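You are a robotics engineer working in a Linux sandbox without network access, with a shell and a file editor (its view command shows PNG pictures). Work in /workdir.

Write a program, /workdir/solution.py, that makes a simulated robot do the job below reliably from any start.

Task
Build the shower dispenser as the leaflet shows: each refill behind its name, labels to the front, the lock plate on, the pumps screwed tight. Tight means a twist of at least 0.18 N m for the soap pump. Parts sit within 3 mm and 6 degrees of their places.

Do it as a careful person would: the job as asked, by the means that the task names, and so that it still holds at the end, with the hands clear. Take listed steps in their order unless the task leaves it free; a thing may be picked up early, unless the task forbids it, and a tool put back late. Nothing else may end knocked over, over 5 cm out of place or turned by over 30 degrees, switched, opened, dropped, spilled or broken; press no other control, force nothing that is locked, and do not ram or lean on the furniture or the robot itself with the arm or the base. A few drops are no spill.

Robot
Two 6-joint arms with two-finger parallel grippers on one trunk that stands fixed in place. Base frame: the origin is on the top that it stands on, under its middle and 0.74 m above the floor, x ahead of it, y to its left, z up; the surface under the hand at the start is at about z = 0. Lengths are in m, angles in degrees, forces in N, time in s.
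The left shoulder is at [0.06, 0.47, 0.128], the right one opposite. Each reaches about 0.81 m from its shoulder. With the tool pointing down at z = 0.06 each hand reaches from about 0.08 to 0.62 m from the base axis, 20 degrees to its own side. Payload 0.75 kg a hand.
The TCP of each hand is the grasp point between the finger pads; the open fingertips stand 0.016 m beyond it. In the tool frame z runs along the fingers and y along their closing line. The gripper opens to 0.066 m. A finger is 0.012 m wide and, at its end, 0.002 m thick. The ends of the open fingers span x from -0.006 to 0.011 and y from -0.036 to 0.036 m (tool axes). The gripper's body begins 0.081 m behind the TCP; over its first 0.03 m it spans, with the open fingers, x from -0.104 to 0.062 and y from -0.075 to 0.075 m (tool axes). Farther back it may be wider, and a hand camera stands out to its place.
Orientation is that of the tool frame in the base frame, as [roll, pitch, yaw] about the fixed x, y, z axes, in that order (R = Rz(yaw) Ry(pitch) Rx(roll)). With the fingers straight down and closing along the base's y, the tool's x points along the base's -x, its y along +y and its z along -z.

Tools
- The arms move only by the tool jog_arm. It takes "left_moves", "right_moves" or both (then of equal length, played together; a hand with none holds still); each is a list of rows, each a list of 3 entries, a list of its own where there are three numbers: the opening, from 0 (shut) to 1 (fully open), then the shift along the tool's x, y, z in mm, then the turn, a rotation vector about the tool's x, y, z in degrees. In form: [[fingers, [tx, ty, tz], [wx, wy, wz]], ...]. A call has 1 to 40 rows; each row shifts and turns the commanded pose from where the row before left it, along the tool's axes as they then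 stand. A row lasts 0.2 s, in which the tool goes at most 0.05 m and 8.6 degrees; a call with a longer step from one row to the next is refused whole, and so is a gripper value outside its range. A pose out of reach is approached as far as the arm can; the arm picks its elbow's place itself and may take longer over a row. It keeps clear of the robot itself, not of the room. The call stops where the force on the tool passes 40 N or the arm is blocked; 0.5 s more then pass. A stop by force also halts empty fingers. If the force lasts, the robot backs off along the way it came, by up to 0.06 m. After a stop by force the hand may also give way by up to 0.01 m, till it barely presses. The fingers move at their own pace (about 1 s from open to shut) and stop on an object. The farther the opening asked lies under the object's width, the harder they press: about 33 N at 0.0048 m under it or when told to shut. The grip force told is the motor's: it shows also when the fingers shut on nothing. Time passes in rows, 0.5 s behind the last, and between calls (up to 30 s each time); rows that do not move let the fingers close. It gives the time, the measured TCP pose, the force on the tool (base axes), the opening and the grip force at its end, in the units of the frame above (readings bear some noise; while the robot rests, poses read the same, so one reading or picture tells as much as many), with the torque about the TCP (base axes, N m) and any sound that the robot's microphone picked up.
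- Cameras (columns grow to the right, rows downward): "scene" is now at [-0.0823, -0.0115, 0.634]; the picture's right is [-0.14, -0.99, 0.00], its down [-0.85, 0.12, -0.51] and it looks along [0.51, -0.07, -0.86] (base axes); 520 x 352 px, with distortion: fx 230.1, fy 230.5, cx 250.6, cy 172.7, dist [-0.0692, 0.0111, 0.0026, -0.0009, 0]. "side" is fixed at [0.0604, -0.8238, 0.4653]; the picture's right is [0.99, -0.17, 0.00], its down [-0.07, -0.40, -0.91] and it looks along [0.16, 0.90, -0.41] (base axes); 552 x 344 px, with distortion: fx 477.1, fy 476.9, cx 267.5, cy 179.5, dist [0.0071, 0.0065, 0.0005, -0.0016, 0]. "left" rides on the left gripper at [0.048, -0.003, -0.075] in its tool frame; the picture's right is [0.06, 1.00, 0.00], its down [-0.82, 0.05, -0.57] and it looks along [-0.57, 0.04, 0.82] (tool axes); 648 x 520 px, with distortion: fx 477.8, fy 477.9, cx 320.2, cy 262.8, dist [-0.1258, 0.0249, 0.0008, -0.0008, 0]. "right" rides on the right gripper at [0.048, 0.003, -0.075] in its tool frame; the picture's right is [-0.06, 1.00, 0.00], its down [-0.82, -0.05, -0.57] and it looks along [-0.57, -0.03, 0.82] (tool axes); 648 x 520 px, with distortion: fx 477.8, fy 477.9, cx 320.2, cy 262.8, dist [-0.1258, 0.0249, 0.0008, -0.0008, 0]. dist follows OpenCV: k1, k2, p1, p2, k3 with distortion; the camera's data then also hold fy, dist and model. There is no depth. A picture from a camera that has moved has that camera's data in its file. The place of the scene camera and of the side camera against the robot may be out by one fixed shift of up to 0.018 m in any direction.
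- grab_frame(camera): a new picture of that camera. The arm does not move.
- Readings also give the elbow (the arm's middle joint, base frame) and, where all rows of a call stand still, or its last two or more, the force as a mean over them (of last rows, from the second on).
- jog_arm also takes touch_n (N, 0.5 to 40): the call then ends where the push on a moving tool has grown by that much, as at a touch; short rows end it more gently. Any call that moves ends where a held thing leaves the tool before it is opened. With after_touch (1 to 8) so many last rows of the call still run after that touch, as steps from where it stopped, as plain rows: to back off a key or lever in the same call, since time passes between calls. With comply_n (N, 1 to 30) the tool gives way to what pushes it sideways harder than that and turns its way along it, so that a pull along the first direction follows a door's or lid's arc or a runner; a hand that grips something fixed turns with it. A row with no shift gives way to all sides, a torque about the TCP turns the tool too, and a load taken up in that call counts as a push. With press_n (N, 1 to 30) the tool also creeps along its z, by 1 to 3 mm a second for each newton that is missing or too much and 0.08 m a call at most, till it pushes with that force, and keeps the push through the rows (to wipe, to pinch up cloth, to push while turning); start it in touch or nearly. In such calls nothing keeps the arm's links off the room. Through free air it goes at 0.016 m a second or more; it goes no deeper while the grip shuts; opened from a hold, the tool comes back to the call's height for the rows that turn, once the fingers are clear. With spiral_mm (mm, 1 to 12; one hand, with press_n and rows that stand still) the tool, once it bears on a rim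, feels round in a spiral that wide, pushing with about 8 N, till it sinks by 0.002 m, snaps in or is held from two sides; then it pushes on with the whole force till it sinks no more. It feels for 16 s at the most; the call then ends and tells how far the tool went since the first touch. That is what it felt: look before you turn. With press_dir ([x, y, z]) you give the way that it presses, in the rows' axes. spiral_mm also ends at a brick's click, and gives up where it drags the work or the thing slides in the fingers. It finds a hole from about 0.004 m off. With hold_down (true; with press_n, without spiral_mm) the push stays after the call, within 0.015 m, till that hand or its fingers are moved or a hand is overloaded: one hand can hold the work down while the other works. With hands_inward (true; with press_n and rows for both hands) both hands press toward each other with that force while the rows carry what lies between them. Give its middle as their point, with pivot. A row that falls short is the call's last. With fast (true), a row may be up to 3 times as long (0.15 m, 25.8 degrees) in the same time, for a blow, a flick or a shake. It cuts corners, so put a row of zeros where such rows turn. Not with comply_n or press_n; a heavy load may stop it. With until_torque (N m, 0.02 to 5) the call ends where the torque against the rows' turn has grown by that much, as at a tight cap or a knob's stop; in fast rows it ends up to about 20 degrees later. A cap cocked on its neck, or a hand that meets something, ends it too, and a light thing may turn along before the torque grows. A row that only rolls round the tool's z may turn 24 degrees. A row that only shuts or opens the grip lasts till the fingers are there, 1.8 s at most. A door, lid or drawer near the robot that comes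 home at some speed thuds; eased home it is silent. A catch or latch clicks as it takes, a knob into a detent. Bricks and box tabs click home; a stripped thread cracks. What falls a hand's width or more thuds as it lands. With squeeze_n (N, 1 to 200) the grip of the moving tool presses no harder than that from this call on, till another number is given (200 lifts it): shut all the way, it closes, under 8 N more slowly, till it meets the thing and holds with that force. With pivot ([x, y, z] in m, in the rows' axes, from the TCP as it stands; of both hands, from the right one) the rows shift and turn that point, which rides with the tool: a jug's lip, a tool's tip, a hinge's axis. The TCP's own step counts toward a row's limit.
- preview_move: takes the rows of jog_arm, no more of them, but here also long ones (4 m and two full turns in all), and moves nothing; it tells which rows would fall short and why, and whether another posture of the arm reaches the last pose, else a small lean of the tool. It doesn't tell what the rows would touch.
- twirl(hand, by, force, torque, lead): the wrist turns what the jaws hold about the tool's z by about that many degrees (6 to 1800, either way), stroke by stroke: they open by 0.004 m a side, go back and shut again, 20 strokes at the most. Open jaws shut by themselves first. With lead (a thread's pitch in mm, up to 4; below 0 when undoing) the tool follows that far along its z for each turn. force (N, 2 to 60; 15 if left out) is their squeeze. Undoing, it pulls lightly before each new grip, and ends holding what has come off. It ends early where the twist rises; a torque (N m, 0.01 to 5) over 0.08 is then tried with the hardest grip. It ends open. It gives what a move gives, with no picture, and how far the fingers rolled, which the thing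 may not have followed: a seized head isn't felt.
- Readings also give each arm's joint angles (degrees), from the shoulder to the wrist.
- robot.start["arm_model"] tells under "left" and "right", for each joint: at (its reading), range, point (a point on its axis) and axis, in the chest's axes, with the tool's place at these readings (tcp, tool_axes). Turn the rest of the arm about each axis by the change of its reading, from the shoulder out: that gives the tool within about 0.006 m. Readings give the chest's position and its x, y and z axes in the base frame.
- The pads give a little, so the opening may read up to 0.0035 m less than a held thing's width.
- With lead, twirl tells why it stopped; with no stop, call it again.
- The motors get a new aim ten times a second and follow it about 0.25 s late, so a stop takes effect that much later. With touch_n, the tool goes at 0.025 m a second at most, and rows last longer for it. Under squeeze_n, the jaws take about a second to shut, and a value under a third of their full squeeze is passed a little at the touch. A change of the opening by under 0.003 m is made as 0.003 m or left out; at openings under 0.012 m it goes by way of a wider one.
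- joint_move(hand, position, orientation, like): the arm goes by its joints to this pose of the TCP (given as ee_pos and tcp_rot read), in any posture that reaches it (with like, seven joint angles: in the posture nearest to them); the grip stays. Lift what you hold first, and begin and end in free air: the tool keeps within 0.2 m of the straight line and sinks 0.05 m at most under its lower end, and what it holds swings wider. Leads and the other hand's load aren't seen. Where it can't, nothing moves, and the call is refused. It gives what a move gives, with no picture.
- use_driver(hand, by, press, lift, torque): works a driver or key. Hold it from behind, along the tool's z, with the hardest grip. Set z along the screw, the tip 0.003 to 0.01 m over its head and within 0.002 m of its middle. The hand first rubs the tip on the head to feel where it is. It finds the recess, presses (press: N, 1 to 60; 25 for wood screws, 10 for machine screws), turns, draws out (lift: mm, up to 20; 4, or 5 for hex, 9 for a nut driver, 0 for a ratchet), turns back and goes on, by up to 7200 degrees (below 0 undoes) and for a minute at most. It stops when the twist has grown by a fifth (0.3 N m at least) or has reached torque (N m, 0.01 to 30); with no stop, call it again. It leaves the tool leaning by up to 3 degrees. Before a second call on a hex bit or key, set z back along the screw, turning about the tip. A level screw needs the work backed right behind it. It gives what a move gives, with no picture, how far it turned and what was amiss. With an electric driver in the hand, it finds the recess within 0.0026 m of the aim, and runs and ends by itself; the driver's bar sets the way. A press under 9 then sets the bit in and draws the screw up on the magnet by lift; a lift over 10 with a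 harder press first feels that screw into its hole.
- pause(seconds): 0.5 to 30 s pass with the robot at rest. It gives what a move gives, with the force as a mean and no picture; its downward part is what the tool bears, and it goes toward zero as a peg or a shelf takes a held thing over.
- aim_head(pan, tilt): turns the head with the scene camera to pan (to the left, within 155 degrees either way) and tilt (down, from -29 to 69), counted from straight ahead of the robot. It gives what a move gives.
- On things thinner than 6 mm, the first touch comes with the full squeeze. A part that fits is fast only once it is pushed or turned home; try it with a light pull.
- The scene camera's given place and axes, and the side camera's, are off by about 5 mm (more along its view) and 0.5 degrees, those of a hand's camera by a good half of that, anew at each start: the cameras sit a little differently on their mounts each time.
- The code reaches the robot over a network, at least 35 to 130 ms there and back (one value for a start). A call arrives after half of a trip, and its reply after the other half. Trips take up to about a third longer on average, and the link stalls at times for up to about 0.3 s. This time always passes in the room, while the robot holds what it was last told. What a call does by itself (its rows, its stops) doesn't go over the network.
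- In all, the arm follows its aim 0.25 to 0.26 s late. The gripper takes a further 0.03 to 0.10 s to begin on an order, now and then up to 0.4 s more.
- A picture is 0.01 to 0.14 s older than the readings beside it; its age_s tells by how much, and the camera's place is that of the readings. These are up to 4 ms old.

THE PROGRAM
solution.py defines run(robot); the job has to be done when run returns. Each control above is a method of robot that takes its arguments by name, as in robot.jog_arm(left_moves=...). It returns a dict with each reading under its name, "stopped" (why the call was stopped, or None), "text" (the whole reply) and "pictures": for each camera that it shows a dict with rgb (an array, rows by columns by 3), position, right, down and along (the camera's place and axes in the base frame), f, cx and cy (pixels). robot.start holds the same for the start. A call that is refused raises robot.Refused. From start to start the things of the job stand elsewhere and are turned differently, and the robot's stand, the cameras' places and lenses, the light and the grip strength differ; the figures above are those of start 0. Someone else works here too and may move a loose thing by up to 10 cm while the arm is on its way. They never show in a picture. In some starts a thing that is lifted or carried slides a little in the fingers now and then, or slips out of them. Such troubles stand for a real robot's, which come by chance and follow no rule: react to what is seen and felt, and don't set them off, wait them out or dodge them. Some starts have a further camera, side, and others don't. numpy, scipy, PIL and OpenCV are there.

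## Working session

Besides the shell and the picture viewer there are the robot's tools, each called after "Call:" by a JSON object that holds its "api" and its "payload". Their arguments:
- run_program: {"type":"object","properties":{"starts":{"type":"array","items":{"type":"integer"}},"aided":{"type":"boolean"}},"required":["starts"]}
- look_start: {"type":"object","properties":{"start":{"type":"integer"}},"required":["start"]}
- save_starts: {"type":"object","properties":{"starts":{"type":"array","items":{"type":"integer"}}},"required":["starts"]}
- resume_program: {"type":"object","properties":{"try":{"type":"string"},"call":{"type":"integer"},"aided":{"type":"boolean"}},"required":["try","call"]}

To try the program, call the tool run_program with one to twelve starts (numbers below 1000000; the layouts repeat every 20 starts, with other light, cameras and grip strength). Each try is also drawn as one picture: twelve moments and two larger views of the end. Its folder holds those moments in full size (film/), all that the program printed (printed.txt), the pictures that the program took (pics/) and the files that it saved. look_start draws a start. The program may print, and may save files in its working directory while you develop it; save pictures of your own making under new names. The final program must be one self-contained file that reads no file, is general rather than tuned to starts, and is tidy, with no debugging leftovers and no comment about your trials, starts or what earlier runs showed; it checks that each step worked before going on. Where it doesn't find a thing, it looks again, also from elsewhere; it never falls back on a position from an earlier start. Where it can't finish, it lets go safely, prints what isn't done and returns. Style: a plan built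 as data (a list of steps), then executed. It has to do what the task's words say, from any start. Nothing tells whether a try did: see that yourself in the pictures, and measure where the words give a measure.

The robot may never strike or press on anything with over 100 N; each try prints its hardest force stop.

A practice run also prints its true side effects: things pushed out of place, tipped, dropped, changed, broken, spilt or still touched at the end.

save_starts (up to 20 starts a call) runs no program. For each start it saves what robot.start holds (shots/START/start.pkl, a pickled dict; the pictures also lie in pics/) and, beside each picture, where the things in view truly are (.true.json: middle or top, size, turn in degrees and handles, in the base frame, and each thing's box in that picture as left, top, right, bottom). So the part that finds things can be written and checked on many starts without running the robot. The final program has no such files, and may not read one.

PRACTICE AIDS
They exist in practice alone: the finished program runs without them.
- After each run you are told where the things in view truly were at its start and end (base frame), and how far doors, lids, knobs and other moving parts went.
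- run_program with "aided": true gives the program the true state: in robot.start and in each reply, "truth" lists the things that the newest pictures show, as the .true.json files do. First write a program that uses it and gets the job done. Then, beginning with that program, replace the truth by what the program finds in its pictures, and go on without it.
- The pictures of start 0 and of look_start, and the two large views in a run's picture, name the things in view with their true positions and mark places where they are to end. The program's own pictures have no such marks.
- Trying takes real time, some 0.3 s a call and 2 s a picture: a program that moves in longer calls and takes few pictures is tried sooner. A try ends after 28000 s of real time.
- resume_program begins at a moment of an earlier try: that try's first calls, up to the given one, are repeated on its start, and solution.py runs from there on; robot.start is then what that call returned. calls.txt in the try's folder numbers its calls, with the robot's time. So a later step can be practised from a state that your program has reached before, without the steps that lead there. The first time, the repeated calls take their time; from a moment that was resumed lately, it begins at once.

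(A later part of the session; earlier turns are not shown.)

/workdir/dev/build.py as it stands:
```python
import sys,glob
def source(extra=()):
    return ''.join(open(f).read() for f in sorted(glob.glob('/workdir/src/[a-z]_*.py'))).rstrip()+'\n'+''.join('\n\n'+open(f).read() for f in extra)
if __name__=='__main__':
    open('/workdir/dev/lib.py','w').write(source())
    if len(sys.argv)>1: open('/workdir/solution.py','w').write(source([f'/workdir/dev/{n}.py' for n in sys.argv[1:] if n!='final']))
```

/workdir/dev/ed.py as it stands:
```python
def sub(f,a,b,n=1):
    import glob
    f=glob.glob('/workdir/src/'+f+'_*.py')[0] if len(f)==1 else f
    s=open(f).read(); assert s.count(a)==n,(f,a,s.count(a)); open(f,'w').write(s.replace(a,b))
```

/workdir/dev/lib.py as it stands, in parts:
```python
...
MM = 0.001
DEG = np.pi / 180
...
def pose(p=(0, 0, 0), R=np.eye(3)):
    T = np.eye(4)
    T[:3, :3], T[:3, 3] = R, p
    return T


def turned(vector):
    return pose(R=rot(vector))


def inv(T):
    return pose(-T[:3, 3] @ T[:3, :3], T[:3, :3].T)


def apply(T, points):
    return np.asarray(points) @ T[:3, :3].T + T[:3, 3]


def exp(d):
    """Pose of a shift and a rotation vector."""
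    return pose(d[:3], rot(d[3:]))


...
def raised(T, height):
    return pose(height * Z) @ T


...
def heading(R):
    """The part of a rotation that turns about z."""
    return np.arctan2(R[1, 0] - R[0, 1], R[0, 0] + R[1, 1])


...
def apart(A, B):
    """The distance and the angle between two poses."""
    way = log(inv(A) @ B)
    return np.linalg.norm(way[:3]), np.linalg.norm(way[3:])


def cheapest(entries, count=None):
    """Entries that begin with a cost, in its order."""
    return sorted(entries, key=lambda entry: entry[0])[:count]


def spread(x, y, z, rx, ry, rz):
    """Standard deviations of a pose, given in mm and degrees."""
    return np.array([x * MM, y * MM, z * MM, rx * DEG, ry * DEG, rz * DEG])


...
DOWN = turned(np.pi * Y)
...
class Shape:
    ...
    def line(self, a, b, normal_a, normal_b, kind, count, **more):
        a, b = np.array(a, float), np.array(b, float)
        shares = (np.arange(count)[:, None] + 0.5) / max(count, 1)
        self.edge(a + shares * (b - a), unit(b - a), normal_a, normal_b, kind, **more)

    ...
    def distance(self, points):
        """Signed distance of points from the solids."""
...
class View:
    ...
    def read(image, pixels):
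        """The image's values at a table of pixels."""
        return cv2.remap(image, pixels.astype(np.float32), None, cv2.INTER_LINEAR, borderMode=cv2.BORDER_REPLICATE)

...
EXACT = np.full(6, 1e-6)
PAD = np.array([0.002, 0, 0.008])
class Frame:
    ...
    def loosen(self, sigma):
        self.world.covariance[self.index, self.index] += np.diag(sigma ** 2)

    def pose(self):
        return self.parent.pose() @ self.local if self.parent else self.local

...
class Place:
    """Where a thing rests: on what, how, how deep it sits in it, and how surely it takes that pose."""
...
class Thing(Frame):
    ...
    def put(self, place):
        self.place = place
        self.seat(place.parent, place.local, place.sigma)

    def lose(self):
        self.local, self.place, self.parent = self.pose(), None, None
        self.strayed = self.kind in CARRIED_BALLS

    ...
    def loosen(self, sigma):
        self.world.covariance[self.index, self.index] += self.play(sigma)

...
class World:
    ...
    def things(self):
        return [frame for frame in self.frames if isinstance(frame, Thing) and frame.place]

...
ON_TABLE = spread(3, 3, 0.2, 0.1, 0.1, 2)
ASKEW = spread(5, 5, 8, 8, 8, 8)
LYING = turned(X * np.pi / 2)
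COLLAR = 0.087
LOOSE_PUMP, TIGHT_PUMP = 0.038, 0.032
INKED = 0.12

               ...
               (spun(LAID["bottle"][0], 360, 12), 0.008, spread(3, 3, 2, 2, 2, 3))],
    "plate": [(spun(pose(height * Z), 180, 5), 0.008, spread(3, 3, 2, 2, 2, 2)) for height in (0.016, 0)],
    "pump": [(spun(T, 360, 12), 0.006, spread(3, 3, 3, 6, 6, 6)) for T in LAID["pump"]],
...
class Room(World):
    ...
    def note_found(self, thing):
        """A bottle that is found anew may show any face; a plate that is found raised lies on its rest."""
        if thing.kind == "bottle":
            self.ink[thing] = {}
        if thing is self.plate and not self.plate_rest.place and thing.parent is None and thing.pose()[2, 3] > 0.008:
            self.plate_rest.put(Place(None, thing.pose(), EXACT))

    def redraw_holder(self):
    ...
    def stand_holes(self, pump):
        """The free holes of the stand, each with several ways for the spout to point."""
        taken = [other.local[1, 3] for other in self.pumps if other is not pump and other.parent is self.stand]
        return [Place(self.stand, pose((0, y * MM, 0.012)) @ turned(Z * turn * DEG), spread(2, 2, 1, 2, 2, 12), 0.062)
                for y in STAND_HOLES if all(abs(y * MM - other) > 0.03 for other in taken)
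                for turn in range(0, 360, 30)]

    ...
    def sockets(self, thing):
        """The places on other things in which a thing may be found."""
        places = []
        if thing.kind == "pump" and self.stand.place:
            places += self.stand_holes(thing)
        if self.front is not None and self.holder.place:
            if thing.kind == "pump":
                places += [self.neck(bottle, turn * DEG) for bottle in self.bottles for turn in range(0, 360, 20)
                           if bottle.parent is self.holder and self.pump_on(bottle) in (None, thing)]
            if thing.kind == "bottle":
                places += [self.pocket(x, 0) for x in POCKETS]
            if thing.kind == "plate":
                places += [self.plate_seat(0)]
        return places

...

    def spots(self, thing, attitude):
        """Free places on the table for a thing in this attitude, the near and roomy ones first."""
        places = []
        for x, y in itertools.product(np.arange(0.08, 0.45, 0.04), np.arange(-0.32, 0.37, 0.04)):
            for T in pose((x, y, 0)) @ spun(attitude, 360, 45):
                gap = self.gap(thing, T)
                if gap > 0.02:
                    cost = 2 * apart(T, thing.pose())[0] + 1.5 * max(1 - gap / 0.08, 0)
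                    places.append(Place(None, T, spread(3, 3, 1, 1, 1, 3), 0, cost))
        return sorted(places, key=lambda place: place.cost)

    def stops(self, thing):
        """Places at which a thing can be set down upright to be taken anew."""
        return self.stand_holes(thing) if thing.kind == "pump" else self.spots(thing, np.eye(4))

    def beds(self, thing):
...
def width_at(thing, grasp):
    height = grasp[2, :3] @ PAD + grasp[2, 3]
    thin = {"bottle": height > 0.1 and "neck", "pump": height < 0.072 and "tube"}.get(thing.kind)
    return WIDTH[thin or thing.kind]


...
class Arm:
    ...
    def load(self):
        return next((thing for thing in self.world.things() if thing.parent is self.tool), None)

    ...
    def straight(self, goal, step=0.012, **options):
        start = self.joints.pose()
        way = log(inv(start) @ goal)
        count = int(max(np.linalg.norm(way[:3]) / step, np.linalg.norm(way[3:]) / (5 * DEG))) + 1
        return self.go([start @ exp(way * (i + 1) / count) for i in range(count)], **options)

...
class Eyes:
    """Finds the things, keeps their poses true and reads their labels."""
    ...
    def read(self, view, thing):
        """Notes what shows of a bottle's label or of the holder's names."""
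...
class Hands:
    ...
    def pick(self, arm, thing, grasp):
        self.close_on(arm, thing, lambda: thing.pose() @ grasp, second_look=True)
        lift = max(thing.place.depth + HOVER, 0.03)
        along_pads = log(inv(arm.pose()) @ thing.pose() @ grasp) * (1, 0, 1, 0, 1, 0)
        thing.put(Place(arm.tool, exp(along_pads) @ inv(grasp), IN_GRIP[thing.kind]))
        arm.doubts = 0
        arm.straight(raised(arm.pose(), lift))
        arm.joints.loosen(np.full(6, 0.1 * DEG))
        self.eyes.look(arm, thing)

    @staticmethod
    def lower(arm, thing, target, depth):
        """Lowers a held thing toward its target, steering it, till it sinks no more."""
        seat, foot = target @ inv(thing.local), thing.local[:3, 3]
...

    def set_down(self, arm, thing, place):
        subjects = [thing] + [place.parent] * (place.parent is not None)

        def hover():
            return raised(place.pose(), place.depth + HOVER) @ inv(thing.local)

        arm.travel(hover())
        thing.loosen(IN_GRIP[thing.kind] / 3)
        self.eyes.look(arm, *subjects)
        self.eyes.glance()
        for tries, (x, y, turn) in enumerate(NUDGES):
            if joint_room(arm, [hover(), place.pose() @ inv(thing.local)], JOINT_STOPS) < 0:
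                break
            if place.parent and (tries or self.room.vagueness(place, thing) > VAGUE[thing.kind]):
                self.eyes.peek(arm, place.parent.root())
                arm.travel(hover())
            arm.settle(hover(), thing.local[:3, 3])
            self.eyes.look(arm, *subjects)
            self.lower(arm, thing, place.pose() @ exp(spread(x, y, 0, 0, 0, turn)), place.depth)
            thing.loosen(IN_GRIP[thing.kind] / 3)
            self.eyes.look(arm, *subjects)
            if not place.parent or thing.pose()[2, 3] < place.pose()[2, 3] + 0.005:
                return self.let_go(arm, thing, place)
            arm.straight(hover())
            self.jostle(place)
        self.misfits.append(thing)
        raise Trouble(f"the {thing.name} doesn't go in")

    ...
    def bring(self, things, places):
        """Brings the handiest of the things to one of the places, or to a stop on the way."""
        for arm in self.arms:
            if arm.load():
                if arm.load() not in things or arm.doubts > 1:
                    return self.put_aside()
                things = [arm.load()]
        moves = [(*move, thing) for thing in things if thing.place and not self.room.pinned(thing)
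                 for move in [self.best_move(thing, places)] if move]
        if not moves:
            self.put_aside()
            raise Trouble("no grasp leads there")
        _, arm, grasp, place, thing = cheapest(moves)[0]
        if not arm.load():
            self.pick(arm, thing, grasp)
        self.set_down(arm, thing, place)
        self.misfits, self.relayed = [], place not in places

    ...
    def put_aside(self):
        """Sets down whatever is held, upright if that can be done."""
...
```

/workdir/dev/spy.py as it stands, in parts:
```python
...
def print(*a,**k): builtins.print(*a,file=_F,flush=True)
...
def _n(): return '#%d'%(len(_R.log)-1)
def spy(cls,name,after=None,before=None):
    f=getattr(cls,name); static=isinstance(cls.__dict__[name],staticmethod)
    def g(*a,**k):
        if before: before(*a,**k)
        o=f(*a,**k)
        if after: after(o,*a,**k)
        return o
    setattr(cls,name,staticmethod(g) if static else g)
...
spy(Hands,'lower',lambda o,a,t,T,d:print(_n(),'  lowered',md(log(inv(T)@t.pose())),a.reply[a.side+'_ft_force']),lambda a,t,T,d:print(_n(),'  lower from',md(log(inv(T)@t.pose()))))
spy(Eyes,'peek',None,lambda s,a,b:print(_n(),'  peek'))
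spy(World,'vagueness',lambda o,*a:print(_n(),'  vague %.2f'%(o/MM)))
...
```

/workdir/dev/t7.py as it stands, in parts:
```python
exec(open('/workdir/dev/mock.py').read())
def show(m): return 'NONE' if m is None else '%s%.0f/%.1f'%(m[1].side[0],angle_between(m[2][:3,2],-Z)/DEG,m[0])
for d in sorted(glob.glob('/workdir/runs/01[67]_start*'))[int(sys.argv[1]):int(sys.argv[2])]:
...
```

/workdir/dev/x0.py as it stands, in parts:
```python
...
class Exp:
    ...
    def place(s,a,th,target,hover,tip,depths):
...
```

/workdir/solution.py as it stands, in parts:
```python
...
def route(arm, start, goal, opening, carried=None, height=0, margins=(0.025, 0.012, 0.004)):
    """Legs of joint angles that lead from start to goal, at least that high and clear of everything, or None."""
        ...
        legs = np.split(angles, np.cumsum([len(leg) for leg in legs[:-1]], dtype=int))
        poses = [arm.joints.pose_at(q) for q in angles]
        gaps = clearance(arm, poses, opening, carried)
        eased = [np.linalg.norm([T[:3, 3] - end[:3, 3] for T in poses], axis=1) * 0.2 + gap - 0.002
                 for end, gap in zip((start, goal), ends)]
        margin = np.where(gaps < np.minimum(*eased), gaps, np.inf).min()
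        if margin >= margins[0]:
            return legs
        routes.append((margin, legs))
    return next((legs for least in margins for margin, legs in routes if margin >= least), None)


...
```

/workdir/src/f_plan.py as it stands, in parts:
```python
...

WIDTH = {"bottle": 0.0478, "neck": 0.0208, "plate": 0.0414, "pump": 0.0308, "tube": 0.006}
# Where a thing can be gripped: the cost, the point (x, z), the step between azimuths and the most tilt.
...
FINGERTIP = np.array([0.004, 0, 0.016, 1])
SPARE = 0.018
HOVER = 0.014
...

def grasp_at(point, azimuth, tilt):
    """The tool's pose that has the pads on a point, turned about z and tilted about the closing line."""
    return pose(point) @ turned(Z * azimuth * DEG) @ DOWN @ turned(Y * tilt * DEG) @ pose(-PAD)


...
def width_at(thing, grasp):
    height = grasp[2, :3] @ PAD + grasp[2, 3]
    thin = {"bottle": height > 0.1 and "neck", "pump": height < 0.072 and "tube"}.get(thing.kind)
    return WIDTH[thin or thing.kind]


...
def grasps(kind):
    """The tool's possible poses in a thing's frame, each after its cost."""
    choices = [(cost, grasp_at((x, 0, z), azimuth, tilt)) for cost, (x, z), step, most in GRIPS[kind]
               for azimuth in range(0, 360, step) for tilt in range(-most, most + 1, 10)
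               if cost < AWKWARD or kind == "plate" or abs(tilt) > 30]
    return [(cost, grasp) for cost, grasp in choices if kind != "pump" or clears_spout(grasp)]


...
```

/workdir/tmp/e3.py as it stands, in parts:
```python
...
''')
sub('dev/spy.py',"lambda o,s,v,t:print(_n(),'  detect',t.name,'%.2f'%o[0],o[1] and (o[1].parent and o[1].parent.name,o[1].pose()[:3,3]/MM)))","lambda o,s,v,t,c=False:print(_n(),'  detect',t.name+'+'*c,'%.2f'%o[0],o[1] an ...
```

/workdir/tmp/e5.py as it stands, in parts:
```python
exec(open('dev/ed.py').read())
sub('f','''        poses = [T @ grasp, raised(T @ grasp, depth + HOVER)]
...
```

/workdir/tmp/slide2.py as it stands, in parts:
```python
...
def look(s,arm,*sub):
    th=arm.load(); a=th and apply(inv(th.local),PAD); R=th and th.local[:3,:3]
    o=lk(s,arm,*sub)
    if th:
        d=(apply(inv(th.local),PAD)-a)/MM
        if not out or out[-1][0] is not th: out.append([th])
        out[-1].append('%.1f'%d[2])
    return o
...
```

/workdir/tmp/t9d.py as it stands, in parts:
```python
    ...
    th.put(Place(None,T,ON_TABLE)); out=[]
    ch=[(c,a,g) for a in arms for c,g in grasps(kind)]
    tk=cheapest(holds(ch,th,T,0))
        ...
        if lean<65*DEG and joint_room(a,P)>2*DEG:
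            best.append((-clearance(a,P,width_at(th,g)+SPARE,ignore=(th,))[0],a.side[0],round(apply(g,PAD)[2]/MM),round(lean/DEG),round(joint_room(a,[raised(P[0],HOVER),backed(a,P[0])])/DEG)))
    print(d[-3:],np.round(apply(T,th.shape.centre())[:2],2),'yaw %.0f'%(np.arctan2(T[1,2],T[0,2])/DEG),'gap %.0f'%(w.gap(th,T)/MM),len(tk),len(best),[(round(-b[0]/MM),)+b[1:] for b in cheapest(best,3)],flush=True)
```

View /workdir/tmp/m.png

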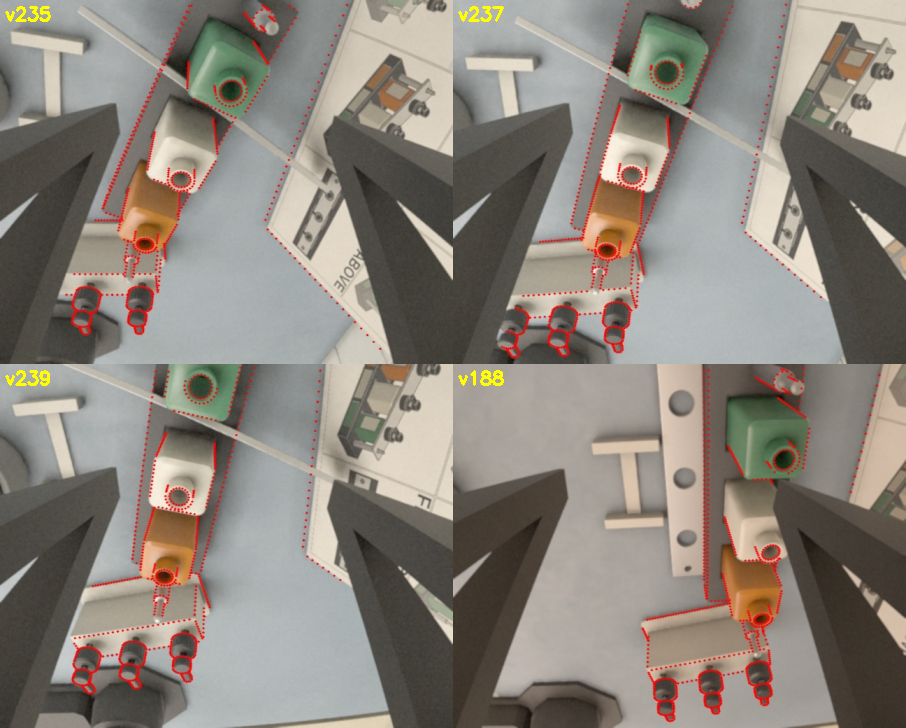

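```bash
cd /workdir && cat > tmp/e6.py <<'E'
exec(open('dev/ed.py').read())
s=open('src/f_plan.py').read()
a=s.index('WIDTH = {'); b=s.index('SPARE = 0.018')
s=s[:a]+'''WIDTH = {"bottle": 0.0478, "neck": 0.0208, "plate": 0.0414, "bridge": 0.057, "pump": 0.0308, "tube": 0.006}
FINGERTIP = np.array([0.004, 0, 0.016, 1])
FINGER_END = FINGERTIP[:3] - 0.002 * Z
# Ways to grip a thing: the cost, the point (x, z) of the thing, the point of the fingers, the azimuths, the most tilt.
GRIPS = {
    "bottle": [(0, (0, 0.078), PAD, range(0, 360, 90), 130), (1.5, (0, 0.055), PAD, range(0, 360, 90), 130),
               (4, (0, 0.025), PAD, range(0, 360, 90), 140), (5, (0, 0.111), PAD, range(0, 360, 15), 130)],
    "plate": [(0, (0, 0.003), PAD - 0.005 * Z, (0, 180), 40), (1, (0, 0.006), PAD, (0, 180), 40),
              (1.5, (0, 0.0035), FINGER_END, (0, 180), 40),
              *((4 + 20 * abs(x), (x, 0.0035), FINGER_END, (0, 180), 50) for x in np.linspace(-0.12, 0.12, 6)),
              *((6, (x, 0.0035), FINGER_END, (90, 270), 30) for x in (-0.04, 0.04))],
    "pump": [(0, (0, COLLAR), PAD, range(0, 360, 15), 130),
             *((cost, (0, z), PAD, range(0, 360, 15), 140) for cost, z in ((4, 0.063), (5, 0.038), (6, 0.012)))],
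}
AWKWARD = 4
'''+s[b:]
open('src/f_plan.py','w').write(s)
sub('f','''def grasp_at(point, azimuth, tilt):
    """The tool's pose that has the pads on a point, turned about z and tilted about the closing line."""
    return pose(point) @ turned(Z * azimuth * DEG) @ DOWN @ turned(Y * tilt * DEG) @ pose(-PAD)''','''def grasp_at(point, azimuth, tilt, pad=PAD):
    """The tool's pose that has the pads on a point, turned about z and tilted about the closing line."""
    return pose(point) @ turned(Z * azimuth * DEG) @ DOWN @ turned(Y * tilt * DEG) @ pose(-pad)''')
sub('f','''    height = grasp[2, :3] @ PAD + grasp[2, 3]
    thin = {"bottle": height > 0.1 and "neck", "pump": height < 0.072 and "tube"}.get(thing.kind)
    return WIDTH[thin or thing.kind]
''','''    """How wide a thing is where it is gripped; a plate's bridge lies between two of its holes."""
    height = grasp[2, :3] @ PAD + grasp[2, 3]
    part = {"bottle": height > 0.1 and "neck", "plate": abs(grasp[0, 1]) > 0.7 and "bridge",
            "pump": height < 0.072 and "tube"}[thing.kind]
    return WIDTH[part or thing.kind]
''')
sub('f','''    choices = [(cost, grasp_at((x, 0, z), azimuth, tilt)) for cost, (x, z), step, most in GRIPS[kind]
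               for azimuth in range(0, 360, step) for tilt in range(-most, most + 1, 10)
''','''    choices = [(cost, grasp_at((x, 0, z), azimuth, tilt, pad)) for cost, (x, z), pad, azimuths, most in GRIPS[kind]
               for azimuth in azimuths for tilt in range(-most, most + 1, 10)
''')
sub('e','''        """A bottle that is found anew may show any face; a plate that is found raised lies on its rest."""
        if thing.kind == "bottle":
            self.ink[thing] = {}
        if thing is self.plate and not self.plate_rest.place and thing.parent is None and thing.pose()[2, 3] > 0.008:
            self.plate_rest.put(Place(None, thing.pose(), EXACT))
''','''        """A bottle that is found anew may show any face."""
        if thing.kind == "bottle":
            self.ink[thing] = {}
        self.note_rest()

    def note_rest(self):
        """A plate that lies level a little above the table lies on its rest."""
        T = self.plate.pose()
        if self.plate.place and self.plate.place.parent is None and T[2, 2] > 0.998 and 0.008 < T[2, 3] < 0.025:
            self.plate_rest.put(Place(None, pose((*T[:2, 3], REST_HEIGHT)) @ turned(Z * heading(T)), EXACT))
''')
sub('e','''LOOSE_PUMP, TIGHT_PUMP = 0.038, 0.032
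''','''REST_HEIGHT = 0.016
LOOSE_PUMP = 0.038
''')
sub('e','for height in (0.016, 0)]','for height in (REST_HEIGHT, 0)]')
sub('e','''        return self.stand_holes(thing) if thing.kind == "pump" else self.spots(thing, np.eye(4))
''','''        if thing.kind == "pump":
            return self.stand_holes(thing)
        rest = thing is self.plate and self.plate_rest.place
        return [Place(None, rest.local @ turned(Z * turn), ON_REST) for turn in (0, np.pi) if rest] + self.spots(thing)
''')
sub('e','def spots(self, thing, attitude):','def spots(self, thing, attitude=np.eye(4)):')
sub('e','''ASKEW = spread''','''ON_REST = spread(3, 3, 2, 2, 2, 2)
ASKEW = spread''')
sub('e','0.008, spread(3, 3, 2, 2, 2, 2)) for height','0.008, ON_REST) for height')
sub('i','''        lift = max(thing.place.depth + HOVER, 0.03)
''','''        self.room.note_rest()
        clear = thing.pose()[2, 3] + max(thing.place.depth + HOVER, 0.03)
''')
sub('i','''        arm.straight(raised(arm.pose(), lift))
        arm.joints.loosen(np.full(6, 0.1 * DEG))
        self.eyes.look(arm, thing)
''','''        arm.joints.loosen(np.full(6, 0.1 * DEG))
        for _ in range(3):
            if thing.pose()[2, 3] < clear - 0.008:
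                arm.straight(raised(arm.pose(), clear - thing.pose()[2, 3]))
                self.eyes.look(arm, thing)
''')
sub('i','''            self.lower(arm, thing, place.pose() @ exp(spread(x, y, 0, 0, 0, turn)), place.depth)
''','''            short = max(0.002 - (inv(thing.local) @ FINGERTIP)[2], 0) if place.parent else 0
            self.lower(arm, thing, place.pose() @ exp(spread(x, y, short / MM, 0, 0, turn)), place.depth - short)
''')
sub('i','thing.pose()[2, 3] < place.pose()[2, 3] + 0.005:','thing.pose()[2, 3] < place.pose()[2, 3] + max(0.005, short + 0.003):')
sub('i','''    def set_down(self, arm, thing, place):
''','''    def set_down(self, arm, thing, place):
        """Sets a thing into its place; where the fingertips reach below it, it slides the last bit by itself."""
''')
sub('i','''        if not moves:
            self.put_aside()
            raise''','''        if not moves:
            self.put_aside()
            for thing in things:
                if thing.place and not thing.parent:
                    thing.lose()
            raise''')
sub('dev/spy.py','''spy(Eyes,'peek',''','''_lk=Eyes.look
def _look(s,arm,*sub):
    th=arm.load(); a=th and th.local
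    o=_lk(s,arm,*sub)
    if th and (np.linalg.norm(apply(inv(th.local),PAD)-apply(inv(a),PAD))>.0025 or apart(a,th.local)[1]>4*DEG): print(_n(),'SLID',th.name,(apply(inv(th.local),PAD)-apply(inv(a),PAD))/MM,'%.0f'%(apart(a,th.local)[1]/DEG))
    return o
Eyes.look=_look
spy(Eyes,'peek',''')
E
python tmp/e6.py && python dev/build.py && grep -n "TIGHT_PUMP" -r src; export OMP_NUM_THREADS=1 OPENBLAS_NUM_THREADS=1
sed -i "s|def show(m): return 'NONE' if m is None else '%s%.0f/%.1f'%(m\[1\].side\[0\],angle_between(m\[2\]\[:3,2\],-Z)/DEG,m\[0\])|def show(m): return 'NONE' if m is None else '%s%.0f@%.0f/%.1f'%(m[1].side[0],angle_between(m[2][:3,2],-Z)/DEG,apply(m[2],PAD)[2]/MM,m[0])|" dev/t7.py
(timeout 570 python dev/t9.py 0 plate 24 > tmp/t9c.txt 2>&1 & (timeout 570 python dev/t7.py 0 20 > tmp/t7b.txt 2>&1); wait); grep -v "OK [0-2]s" tmp/t9c.txt; cut -d'|' -f2 tmp/t7b.txt | tr '\n' ' '
```

```text
132 plate [ 0.17 -0.05] gap 2 r0@10/3.1 OK 3s
125 plate [0.19 0.12] gap 12 l10@71/8.4 up l30@2/1.8 OK 4s
133 plate [ 0.29 -0.07] gap 10 r20@8/4.1 OK 3s
120 plate [ 0.23 -0.15] gap 8 r20@10/3.3 OK 3s
137 plate [ 0.08 -0.04] gap 3 r20@10/3.5 up r0@2/0.4 OK 8s
132 plate [0.29 0.04] gap 8 l10@71/7.0 up r0@2/0.4 OK 3s
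139 plate [0.31 0.14] gap 2 l10@9/7.6 up l10@9/2.7 OK 10s
126 plate [ 0.11 -0.02] gap 38 r20@24/6.5 up r0@2/0.4 OK 3s
133 plate [ 0.32 -0.02] gap 8 r10@40/7.6 up r10@2/0.5 OK 4s
120 plate [ 0.26 -0.03] gap 13 r0@40/7.4 up r0@2/0.4 OK 3s
138 plate [ 0.25 -0.05] gap 2 NONE 18s
128 plate [0.18 0.08] gap 2 l10@6/3.8 up l10@2/0.5 OK 7s
 r0@-2/0.4   r0@-2/0.4   r10@-2/0.5   r0@-2/0.4   r10@-2/0.5   l30@-1/1.8   r0@-2/0.4   r10@-2/0.5   l10@-2/0.5   l0@-2/0.4   r0@-2/0.4   r0@-2/0.4   r0@-2/0.4   r10@-2/0.5   r0@-2/0.4   l0@-2/0.4   r0@-2/0.4   r0@-2/0.4   r0@-2/0.4   r10@-2/0.5  
```

```bash
cd /workdir && python - <<'E'
s=open('tmp/t9d.py').read()
s=s.replace("    ch=[(c,a,g)","    if k!=21: continue\n    ch=[(c,a,g)").replace("round(apply(g,PAD)[2]/MM)","np.round(apply(g,PAD)/MM)[::2].tolist(),round(width_at(th,g)/MM)").replace("cheapest(best,3)","cheapest(best,12)").replace("    print(d[-3:]","    print(inv(w.holder.pose())@T,[(t.name,round(t.shape.distance(apply(inv(t.pose())@T,th.shape.table[:,:3])).min()/MM)) for t in w.things() if t is not th])\n    print(d[-3:]")
open('tmp/t9e.py','w').write(s)
E
export OMP_NUM_THREADS=1 OPENBLAS_NUM_THREADS=1; python tmp/t9e.py 0 plate 24
```

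```text
[[-0.99 -0.17  0.   -0.01]
 [ 0.17 -0.99  0.   -0.09]
 [ 0.    0.    1.    0.  ]
 [ 0.    0.    0.    1.  ]] [('mast', 158), ('left base', 320), ('right base', 246), ('left wall', 503), ('right wall', 416), ('back wall', 335), ('leaflet', 168), ('holder', 1), ('pump stand', 48), ('shampoo', 28), ('body wash', 54), ('conditioner', 41), ('pump', 114), ('pump', 95), ('pump', 98), ('plate rest', 28)]
138 [ 0.25 -0.05] yaw 0 gap 2 32 273 [(1, 'l', [40.0, 10.0], 57, 0, 28), (1, 'r', [-40.0, 10.0], 57, 0, 40), (1, 'r', [40.0, 10.0], 57, 0, 34), (0, 'l', [-40.0, 10.0], 57, 10, 1), (0, 'l', [40.0, 10.0], 57, 10, 28), (0, 'r', [-119.0, 10.0], 41, 10, 31), (0, 'r', [-40.0, 10.0], 57, 10, 36), (0, 'r', [40.0, 10.0], 57, 10, 36), (0, 'l', [-40.0, 9.0], 57, 10, 2), (0, 'l', [40.0, 9.0], 57, 10, 28), (0, 'r', [-40.0, 9.0], 57, 10, 36), (0, 'r', [40.0, 9.0], 57, 10, 37)]
```

```bash
cd /workdir && cat > tmp/e7.py <<'E'
exec(open('dev/ed.py').read())
sub('f','''        routes.append((margin, legs))
    return next((legs for least in margins for margin, legs in routes if margin >= least), None)
''','''        routes.append((margin, (gaps < margins[1]).sum(), legs))
    roomy = [legs for least in margins for margin, _, legs in routes if margin >= least]
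    narrow = [legs for _, legs in cheapest(route[1:] for route in routes if route[0] > min(ends) - 0.002)]
    return next(iter(roomy + narrow), None)
''')
sub('f','cheapest(route[1:] for route in routes if route[0] > min(ends) - 0.002)','cheapest(entry[1:] for entry in routes if entry[0] > min(ends) - 0.002)')
E
python tmp/e7.py && python dev/build.py; export OMP_NUM_THREADS=1 OPENBLAS_NUM_THREADS=1
(timeout 570 python dev/t9.py 0 plate 24 > tmp/t9c.txt 2>&1 & (timeout 570 python dev/t9.py 0 bottle 20 > tmp/t9a.txt 2>&1); wait); grep -h "NONE" tmp/t9c.txt tmp/t9a.txt; grep -h "gap [24] " tmp/t9c.txt tmp/t9a.txt; python dev/build.py dbg spy && cp solution.py dev/old/023.py
```

```text
132 plate [ 0.17 -0.05] gap 2 r0@10/3.1 OK 4s
139 plate [0.31 0.14] gap 2 l20@8/3.0 OK 4s
138 plate [0.19 0.04] gap 2 r10@9/2.8 OK 0s
138 plate [ 0.25 -0.05] gap 2 r0@40/7.4 up r0@2/0.4 OK 4s
138 plate [ 0.21 -0.05] gap 2 r0@10/2.5 OK 0s
128 plate [0.18 0.08] gap 2 l10@6/3.4 OK 4s
138 bottle [ 0.25 -0.06] gap 2 r50@78/1.5 OK 0s
120 bottle [0.23 0.11] gap 2 l60@78/3.0 up l30@78/0.7 OK 4s
129 bottle [0.41 0.02] gap 2 r50@78/1.6 OK 0s
130 bottle [0.42 0.16] gap 4 l100@78/2.3 bed l60@78/2.7 OK 13s
```

Call:
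{"api": "run_program", "payload": {"starts": [3,5,11,14,9,0], "aided": true}}

```text
start 3: the program ran to its end; ended at 1014 s after 659 calls; force stops 0; side effects: none; picture: runs/023_start3/film.png
truly, at the start (base frame, m): dispenser holder middle [0.385, -0.108, 0.07], turned -85.0 degrees; shampoo refill middle [0.338, 0.151, 0.06], turned 82.0 degrees; conditioner refill middle [0.24, 0.338, 0.06], turned 25.0 degrees; body wash refill middle [0.249, 0.128, 0.06], turned -58.0 degrees; lock plate middle [0.198, -0.072, 0.019], turned -62.0 degrees; soap pump middle [0.191, -0.347, 0.07], turned 7.0 degrees; soap pump middle [0.255, -0.34, 0.07], turned 7.0 degrees; soap pump middle [0.32, -0.332, 0.07], turned 7.0 degrees; pump stand middle [0.255, -0.331, 0.037], turned -83.0 degrees; plate rest middle [0.198, -0.072, 0.008], turned -62.0 degrees; leaflet middle [0.573, -0.097, 0.133], turned -84.0 degrees
truly, at the end (base frame, m): dispenser holder middle [0.385, -0.108, 0.07], turned -85.0 degrees; shampoo refill middle [0.379, -0.028, 0.074], turned -87.0 degrees; conditioner refill middle [0.385, -0.108, 0.074], turned -87.0 degrees; body wash refill middle [0.392, -0.188, 0.074], turned -87.0 degrees; lock plate middle [0.386, -0.108, 0.117], turned 95.0 degrees; soap pump middle [0.385, -0.188, 0.104], turned -86.0 degrees; soap pump middle [0.379, -0.108, 0.104], turned -92.0 degrees; soap pump middle [0.372, -0.029, 0.104], turned -86.0 degrees; pump stand middle [0.253, -0.333, 0.037], turned -83.0 degrees; leaflet middle [0.573, -0.097, 0.133], turned -84.0 degrees; plate rest middle [0.198, -0.072, 0.008], turned -62.0 degrees
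The dispenser is built. END calls 660 cpu 118

start 5: the program ran to its end; ended at 993 s after 579 calls; force stops 0; side effects: none; picture: runs/023_start5/film.png
truly, at the start (base frame, m): dispenser holder middle [0.24, 0.003, 0.07], turned 72.0 degrees; shampoo refill middle [0.216, 0.25, 0.06], turned 0.0 degrees; conditioner refill middle [0.215, 0.331, 0.06], turned -75.0 degrees; body wash refill middle [0.014, 0.17, 0.06], turned -100.0 degrees; lock plate middle [0.101, 0.018, 0.019], turned -93.0 degrees; soap pump middle [0.08, -0.233, 0.07], turned 6.0 degrees; soap pump middle [0.143, -0.226, 0.07], turned 6.0 degrees; soap pump middle [0.209, -0.219, 0.07], turned 6.0 degrees; leaflet middle [0.467, 0.048, 0.133], turned -93.0 degrees; pump stand middle [0.143, -0.218, 0.037], turned -84.0 degrees; plate rest middle [0.101, 0.018, 0.008], turned -93.0 degrees
truly, at the end (base frame, m): dispenser holder middle [0.24, 0.003, 0.07], turned 72.0 degrees; shampoo refill middle [0.215, -0.073, 0.074], turned 70.0 degrees; conditioner refill middle [0.24, 0.003, 0.074], turned 70.0 degrees; body wash refill middle [0.266, 0.079, 0.074], turned 71.0 degrees; lock plate middle [0.24, 0.003, 0.117], turned -108.0 degrees; soap pump middle [0.272, 0.077, 0.104], turned 73.0 degrees; soap pump middle [0.221, -0.075, 0.104], turned 71.0 degrees; soap pump middle [0.24, -0.004, 0.104], turned -6.0 degrees; pump stand middle [0.143, -0.22, 0.037], turned -84.0 degrees; leaflet middle [0.467, 0.048, 0.133], turned -93.0 degrees
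The dispenser is built. END calls 580 cpu 121

start 11: the program ran to its end; ended at 860 s after 545 calls; force stops 0; side effects: none; picture: runs/023_start11/film.png
truly, at the start (base frame, m): dispenser holder middle [0.358, -0.05, 0.07], turned -90.0 degrees; shampoo refill middle [0.396, 0.265, 0.06], turned 11.0 degrees; conditioner refill middle [0.439, 0.371, 0.06], turned 145.0 degrees; body wash refill middle [0.232, 0.204, 0.06], turned -62.0 degrees; lock plate middle [0.211, -0.011, 0.019], turned -71.0 degrees; soap pump middle [0.282, -0.34, 0.07], turned 16.0 degrees; soap pump middle [0.344, -0.322, 0.07], turned 16.0 degrees; soap pump middle [0.407, -0.304, 0.07], turned 16.0 degrees; pump stand middle [0.342, -0.314, 0.037], turned -74.0 degrees; plate rest middle [0.211, -0.011, 0.008], turned -71.0 degrees; leaflet middle [0.61, 0.01, 0.133], turned -79.0 degrees
truly, at the end (base frame, m): dispenser holder middle [0.358, -0.05, 0.07], turned -90.0 degrees; shampoo refill middle [0.358, 0.03, 0.074], turned -92.0 degrees; conditioner refill middle [0.358, -0.05, 0.074], turned -92.0 degrees; body wash refill middle [0.358, -0.13, 0.074], turned -92.0 degrees; lock plate middle [0.358, -0.051, 0.117], turned 90.0 degrees; soap pump middle [0.351, -0.13, 0.104], turned -90.0 degrees; soap pump middle [0.351, -0.049, 0.104], turned -102.0 degrees; soap pump middle [0.351, 0.03, 0.104], turned -90.0 degrees; pump stand middle [0.341, -0.315, 0.037], turned -74.0 degrees
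The dispenser is built. END calls 546 cpu 94

start 14: the program ran to its end; ended at 990 s after 618 calls; force stops 3, the hardest at 42 N; side effects: none; picture: runs/023_start14/film.png
truly, at the start (base frame, m): dispenser holder middle [0.378, -0.083, 0.07], turned -82.0 degrees; shampoo refill middle [0.388, 0.13, 0.06], turned -101.0 degrees; conditioner refill middle [0.256, 0.245, 0.06], turned -98.0 degrees; body wash refill middle [0.297, 0.143, 0.06], turned -66.0 degrees; lock plate middle [0.195, -0.073, 0.019], turned -72.0 degrees; soap pump middle [0.296, -0.356, 0.07], turned 22.0 degrees; soap pump middle [0.356, -0.332, 0.07], turned 22.0 degrees; soap pump middle [0.417, -0.306, 0.07], turned 22.0 degrees; pump stand middle [0.353, -0.324, 0.037], turned -68.0 degrees; plate rest middle [0.195, -0.073, 0.008], turned -72.0 degrees; leaflet middle [0.618, -0.073, 0.133], turned -101.0 degrees
truly, at the end (base frame, m): dispenser holder middle [0.378, -0.083, 0.07], turned -82.0 degrees; shampoo refill middle [0.367, -0.004, 0.074], turned -84.0 degrees; conditioner refill middle [0.378, -0.084, 0.074], turned -82.0 degrees; body wash refill middle [0.389, -0.163, 0.074], turned -84.0 degrees; lock plate middle [0.379, -0.084, 0.117], turned 98.0 degrees; soap pump middle [0.372, -0.086, 0.104], turned -76.0 degrees; soap pump middle [0.383, -0.164, 0.104], turned -77.0 degrees; soap pump middle [0.361, -0.005, 0.104], turned -82.0 degrees; pump stand middle [0.352, -0.324, 0.037], turned -68.0 degrees; plate rest middle [0.196, -0.072, 0.008], turned -72.0 degrees
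The dispenser is built. END calls 619 cpu 109

start 9: the program ran to its end; ended at 1971 s after 1261 calls; force stops 1, the hardest at 43 N; side effects: none; picture: runs/023_start9/film.png
truly, at the start (base frame, m): dispenser holder middle [0.32, 0.032, 0.07], turned 83.0 degrees; shampoo refill middle [0.406, 0.222, 0.06], turned 94.0 degrees; conditioner refill middle [0.354, 0.33, 0.06], turned -119.0 degrees; body wash refill middle [0.296, 0.237, 0.06], turned -70.0 degrees; lock plate middle [0.14, 0.061, 0.019], turned -79.0 degrees; soap pump middle [0.158, -0.247, 0.07], turned 2.0 degrees; soap pump middle [0.222, -0.245, 0.07], turned 2.0 degrees; soap pump middle [0.288, -0.243, 0.07], turned 2.0 degrees; pump stand middle [0.222, -0.237, 0.037], turned -88.0 degrees; plate rest middle [0.14, 0.061, 0.008], turned -79.0 degrees; leaflet middle [0.59, 0.115, 0.133], turned -85.0 degrees
truly, at the end (base frame, m): dispenser holder middle [0.32, 0.032, 0.07], turned 83.0 degrees; shampoo refill middle [0.312, -0.048, 0.074], turned 83.0 degrees; conditioner refill middle [0.32, 0.032, 0.074], turned 81.0 degrees; body wash refill middle [0.33, 0.111, 0.074], turned 82.0 degrees; lock plate middle [0.32, 0.032, 0.117], turned 83.0 degrees; soap pump middle [-0.076, -0.316, 0.013], turned 96.0 degrees; soap pump middle [0.318, 0.038, 0.104], turned -157.0 degrees; soap pump middle [0.336, 0.111, 0.104], turned 84.0 degrees; leaflet middle [0.59, 0.115, 0.133], turned -85.0 degrees
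Not done: look over the pumps; look over the holder; look over the holder END calls 1236 cpu 397

start 0: the program ran to its end; ended at 850 s after 569 calls; force stops 0; side effects: none; picture: runs/023_start0/film.png
truly, at the start (base frame, m): dispenser holder middle [0.342, -0.083, 0.07], turned 81.0 degrees; shampoo refill middle [0.343, 0.152, 0.06], turned 67.0 degrees; conditioner refill middle [0.23, 0.263, 0.06], turned 62.0 degrees; body wash refill middle [0.16, 0.169, 0.06], turned -78.0 degrees; lock plate middle [0.171, -0.106, 0.019], turned -107.0 degrees; soap pump middle [0.144, -0.335, 0.07], turned -9.0 degrees; soap pump middle [0.207, -0.346, 0.07], turned -9.0 degrees; soap pump middle [0.273, -0.356, 0.07], turned -9.0 degrees; pump stand middle [0.21, -0.338, 0.037], turned -99.0 degrees; plate rest middle [0.171, -0.106, 0.008], turned -107.0 degrees; leaflet middle [0.539, -0.061, 0.133], turned -87.0 degrees
truly, at the end (base frame, m): dispenser holder middle [0.342, -0.082, 0.07], turned 81.0 degrees; shampoo refill middle [0.33, -0.161, 0.074], turned 79.0 degrees; conditioner refill middle [0.342, -0.083, 0.074], turned 79.0 degrees; body wash refill middle [0.355, -0.004, 0.074], turned 79.0 degrees; lock plate middle [0.342, -0.083, 0.117], turned -99.0 degrees; soap pump middle [0.336, -0.162, 0.104], turned 81.0 degrees; soap pump middle [0.349, -0.084, 0.104], turned 81.0 degrees; soap pump middle [0.361, -0.005, 0.104], turned 80.0 degrees; pump stand middle [0.208, -0.339, 0.037], turned -99.0 degrees; plate rest middle [0.171, -0.106, 0.008], turned -107.0 degrees; leaflet middle [0.539, -0.061, 0.133], turned -87.0 degrees
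The dispenser is built. END calls 570 cpu 93
```

```bash
cd /workdir; python dev/sm.py 023 | cut -c1-700 | grep -v "^low" | head -100
```

```text
== 023_start0

#41 sham-r40 >hold v0.9 P 0 
#90 cond-l30 >hold v1.1 P !#124 SLID conditioner [0.66 0.05 6.86] 2! 23 P 24 P 22 P !#179 SLID conditioner [-0.28  0.01  5.95] 0! 0 
#197 body-l10 >hold v0.6 1 
#239 lock-r0 >hold v1.2 P -2 
#277 pump-r20 >body v1.2 0 r325 r645 r701 r730(0.10..0.52,max0.52)T 
#376 pump-r10 >cond v0.6 0 r331 r645 r700 r728(0.07..0.43,max0.43)T 
#473 pump-r20 >sham v1.4 0 r315 r637 r701 r728(0.08..0.46,max0.46)T !The dispenser is built.! !END calls 570 cpu 93!
== 023_start11

#40 body-r50 >hold v1.0 P !#77 SLID body wash [-0.03 -0.92  4.16] 2! 0 
#90 cond-l20 >hold v0.5 -0 
#128 sham-l0 >hold v0.4 0 
#168 lock-r0 >hold v1.2 P -3 
#209 pump-r30 >sham v2.6 P 1 l263 l585 l699 l729(0.11..0.55,max0.55)T 
#321 pump-r10 >cond v0.6 1 !#356 SLID pump [-0.13  0.53 -0.25] 9! r322 r644 r699 r745(0.08..0.42,max0.42) r748(0.24..0.24,max0.66)T 
#448 pump-r0 >body v0.6 -0 r323 r646 r699 r728(0.07..0.40,max0.40)T !The dispenser is built.! !END calls 546 cpu 94!
== 023_start14

#33 body-l0 >None !# 58 jog_arm STOP stopped in row 4 (left hand): the force on the tool passed its limit at 42 N (the readings a! !put the body wash behind its name: stopped in row 4 (left hand): the force on the tool passed its limit at 42 ! >None !# 72 jog_arm STOP stopped in row 4 (left hand): the force on the tool passed its limit at 41 N (the readings a! !put the body wash behind its name: stopped in row 4 (left hand): the force on the tool passed its limit at 41 ! >None !# 86 jog_arm STOP stopped in row 4 (left hand): the force on the tool passed its limit at 42 N (the readings a! !put the body wash behind its name: stopped in row 4 (left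 hand): the force on the tool passed its limit 
#105 body-l50 >hold !#124 SLID body wash [ 0.09 -0.13 10.84] 1! v1.5 P 0 
#145 cond-l30 >hold v1.2 P 6 !#194 SLID conditioner [0.7  0.06 6.01] 3! 
#197 sham-l10 >hold v0.7 0 
#238 lock-r0 >hold v1.3 P -3 
#279 pump-r20 >sham v1.2 1 r172 l327 l491 l649 l700 r728(0.09..0.45,max0.45)T 
#417 pump-r10 >cond v1.6 -0 !#451 SLID pump [0.3  0.07 0.08] 7! r323 r645 r700 r729(0.08..0.60,max0.60)T 
#516 pump-r0 >body v0.6 -0 r324 r645 r699 r730(0.09..0.56,max0.56)T !The dispenser is built.! !END calls 619 cpu 109!
== 023_start3

#35 body-r30 >hold v1.2 P -0 
#81 cond-l0 >None 0 
#111 cond-l0 >None 0 
#135 cond-l0 >None 0 
#163 cond-l0 >None 0 
#189 cond-l40 >hold v2.7 P -1 
#244 sham-l20 >hold v1.2 P !#273 SLID shampoo [-0.01 -0.02  6.16] 1! 2 
#291 lock-r0 >hold v1.3 P -3 
#335 pump-r20 >sham v1.6 1 r320 r643 r699 r716(0.08..0.13,max0.18) r730(0.10..0.59,max0.59)T 
#455 pump-r0 >cond v0.6 -0 !#489 SLID pump [ 0.19 -0.05 -0.38] 7! r330 r660 r699 r728(0.10..0.45,max0.45)T 
#548 pump-r10 >body v0.9 -1 r330 r659 r699 r729(0.07..0.45,max0.45)T !The dispenser is built.! !END calls 660 cpu 118!
== 023_start5

#42 sham-l10 !# 53 jog_arm STOP stopped in row 4 (left hand): the held thing left the tool; the commanded pose is now the me! !put the shampoo behind its name: the shampoo slipped out of the fingers! D:shampoo 0.86 D:shampoo+ 0.78 
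#64 sham-l10 >hold !#80 SLID shampoo [0.02 0.02 2.61] 1! v0.5 -0 
#96 cond-l10 >hold v0.5 1 
#131 body-l0 >hold v0.9 P 0 
#177 lock-l30 >hold v1.0 P 1 
#215 pump-r30 >body v1.3 1 l246 l576 l700 l729(0.12..0.54,max0.54)T 
#321 pump-r10 !#337 SLID pump [-0.47  0.57  3.01] 1! >cond v0.6 -1 r303 r625 r700 r744(0.07..0.11,max0.13) r804(0.07..0.45,max0.45) r806(0.20..0.20,max0.59)T 
#485 pump-r0 >sham v0.6 -1 r302 r623 r701 r728(0.06..0.47,max0.47)T !The dispenser is built.! !END calls 580 cpu 121!
== 023_start9

#39 sham-l10 >hold !#56 SLID shampoo [-0.01 -0.08  2.52] 0! v0.5 22 P !#80 SLID shampoo [-0.02 -0.22  3.59] 0! -0 
#91 cond-l0 >hold !#106 SLID conditioner [-0.15  0.04  8.48] 1! v0.4 1 
#127 body-l0 >hold v0.8 P -0 
#171 lock-l0 >hold v1.2 P -2 
#215 pump-r40 >body v1.6 80 P 81 P 67 P 66 P 67 P 67 !set a pump on the body wash: the pump doesn't go in! >body v2.0 P 66 P 66 P 66 P 66 P 66 P 66 !set a pump on the body wash: the pump doesn't go in! >pump v3.5 P -8 !set a pump on the body wash: the pump is not where it was! D:pump 0.84 D:pump+ 0.62 
#490 pump-r40 >body v2.0 P 79 P 79 P 79 P 66 P 66 P 66 !set a pump on the body wash: the pump doesn't go in! >body v2.1 P 66 P 66 P 66 P 66 P 66 P 66 !set a pump on the body wash: the pump doesn't go in! >pump v1.1 61 P 60 P 60 P 59 P 58 P 56 !set a pump on the body wash: the pump doesn't go in! >pump v6.0 P -6 !set a pump on the body wash: the pump stand is not where it was! D:pump stand 0.88 >pump !set a pump on the body wash: the pump is not where it was! !FAILED set a pump on the body wash! !#903 SHED pump! -8 D:pump 0.81 D:pump+ 0.76 D:leaflet 0.95 D:holder 0.80 D:pump stand 0.89 D:pump 0.87 D:pump 0.81 
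#945 pump-r40 >body v1.6 -1 l246 l567 l701 l727(0.10..0.51,max0.51)T 
#1061 pump-r30 !# 1073 jog_arm STOP stopped in row 2 (right hand): the force on the tool passed its limit at 43 N (the reading! !set a pump on the conditioner: stopped in row 2 (right hand): the force on the tool passed its limit at 43 N (! 
#1077 pump-r50 >cond !#1092 SLID pump [ 0.14 -0.07  0.04] 5! v1.2 -1 l147 l446 !# 1163 jog_arm STOP stopped in row 26 (left hand): the torque grew by the amount asked; the commanded pose is ! l616 !# 1173 jog_arm STOP stopped in row 6 (left hand): the torque grew by the amount asked; the commanded pose is n! l616 l616(0.54..0.57,max0.75)T 
#1193 pump-r30 !set a pump on the shampoo: the fingers didn't close on the pump! D:pump 0.84 D:pump+ 0.79 
#1221 pump-r90 !set a pump on the shampoo: row 9 steps farther than a row can; nothing moved! 
#1228 pump-r50 !set a pump on the shampoo: no clear way was found! 
#1228 pump-r50 !set a pump on the shampoo: no clear way was found! 
#1228 pump-r50 !set a pump on the shampoo: no clear way was found! 
#1228 pump-r50 !set a pump on the shampoo: no clear way was found! 
#1228 pump-r50 !set a pump on the shampoo: no clear way was found! 
#1228 pump-r50 !set a pump on the shampoo: no clear way was found! !FAILED set a pump on the shampoo! !clear the hands: row 1 steps farther than a row can; nothing moved! D:leaflet 0.93 D:holder 0.80 D:pump stand 0.90 D:pump 0.87 !look over the pumps: row 1 steps farther than a row can; nothing moved! !look over the pumps: row 1 steps farther than a row can; nothing moved! !look over the pumps: row 1 steps farther than a row can; nothing moved! !look over the pumps: row 1 steps farther than a row can; nothing moved! !look over the pumps: row 1 steps farther than a row can; nothing moved! !look over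 the pumps: row 1 steps farther than a row can; nothing moved! !look over the pumps: row 1 step
```

```bash
cd /workdir && sed -n '/^#215  pick/,/^#29[0-9]/p' runs/023_start9/spy.txt | cut -c1-190 | head -42; grep -n "SHED" -B8 -A10 runs/023_start9/spy.txt | cut -c1-190
```

```text
#215  pick pump right tilt 40
#222   see *pump 0.72{0.0 0.5 0.8 0.1 t1/2} pump 0.73 pump  0.79
#227   see *pump 0.64{0.4 1.2 0.5 0.4 t1/2} pump 0.63 pump  0.78
#232   see *pump 0.54{3.4 -0.3 -0.3 -0.6 t4/2} pump 0.73 pump 0.81
#232   picked 0.0299 in hand [ 5.09 -3.15  0.36 -1.49 -2.45 -1.47]
#232  set_down pump on body wash [327.97 112.79  52.06]
#236   see *pump 0.58{0.4 4.8 -0.1 -1.6 t0/5}
#237   vague 1.67
#240   see *pump 0.61{0.1 4.7 -0.6 -3.4 t0/6}
#240   lower from [-0.08  0.32 93.29 -0.04  0.02 -1.  ]
#246   lowered [ 1.16 -0.48 80.38 -0.39 -1.15 -0.2 ] [2.4, 2.5, 8.4]
#247   see *pump 0.62{0.3 5.1 -0.7 -4.5 t1/5}
#248   peek
#251   see pump 0.62
#254   see *pump 0.63{0.4 4.9 -0.9 -4.6 t0/6}
#254   lower from [-0.01 -0.11 94.02 -0.22  0.05 -0.22]
#260   lowered [ 1.65 -1.38 80.51 -0.57 -1.3   0.13] [-1.7, -1.8, 4.5]
#261   see *pump 0.65{-0.2 5.2 -1.0 -5.6 t1/5}
#262   peek
#265   see pump 0.59 lock  0.87 body  0.93
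#267   see *pump 0.62{-0.0 4.8 -0.4 -7.5 t0/6}
#267   lower from [-1.89  0.95 95.45 -0.24 -0.06  0.03]
#282   lowered [ 0.87  0.11 66.89 -0.61 -1.51 -0.1 ] [1.6, 5.1, 8.3]
#283   see *pump 0.60{-0.2 5.4 -0.6 -8.0 t0/8}
#284   peek
#289   see pump 0.60 lock  0.87 body  0.72
#292   see *pump 0.63{-0.1 5.2 -1.2 -9.4 t0/8}
341-#892   see *pump 0.44{10.7 -7.9 -2.2 -11.3 t1/29} *pump  0.01{-1.4 19.7 -0.0 -5.4 t0/0}
342-set a pump on the body wash: the pump stand is not where it was
343-#897   detect pump stand 0.88 (None, array([ 241.98, -259.01,   30.98]), '', 2)
344-#897  set_down pump on pump stand [ 175.08 -266.09   11.96]
345-#899   see *pump 0.35{-7.9 14.3 -1.8 -10.6 t1/29} holde 0.86
346-set a pump on the body wash: the pump is not where it was
347-FAILED set a pump on the body wash
348-#903 t=1214 cpu=149 STEP clear the hands
349:#903 SHED pump
350-#904   lower from [-22.87  18.2   37.89  -0.03   0.33   0.15]
351-#916   lowered [ 5.85 -3.86 -8.35 -0.02 -0.06 -0.17] [1.0, 0.3, 2.5]
352-#922   detect pump 0.81 (None, array([ 353.07, -289.94,   12.11]), '', 88)
353-#924   see pump 0.76 holde 0.74 pump  0.80
354-#924   detect pump+ 0.76 (None, array([ 344.78, -282.79,   13.03]), '', 92)
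355-#925 t=1263 cpu=168 STEP see the right fingers
356-#927   see body  0.64 shamp 0.56 condi 0.66 lock  0.69 pump 0.70
357-#927   detect leaflet 0.95 (None, array([619.94, 118.21, 101.53]), '', 30)
358-#927   detect holder 0.80 (None, array([317.26,  31.33,  69.19]), '', 1)
359-#927   detect pump stand 0.89 (None, array([ 241.85, -260.67,   32.18]), '', 2)
```

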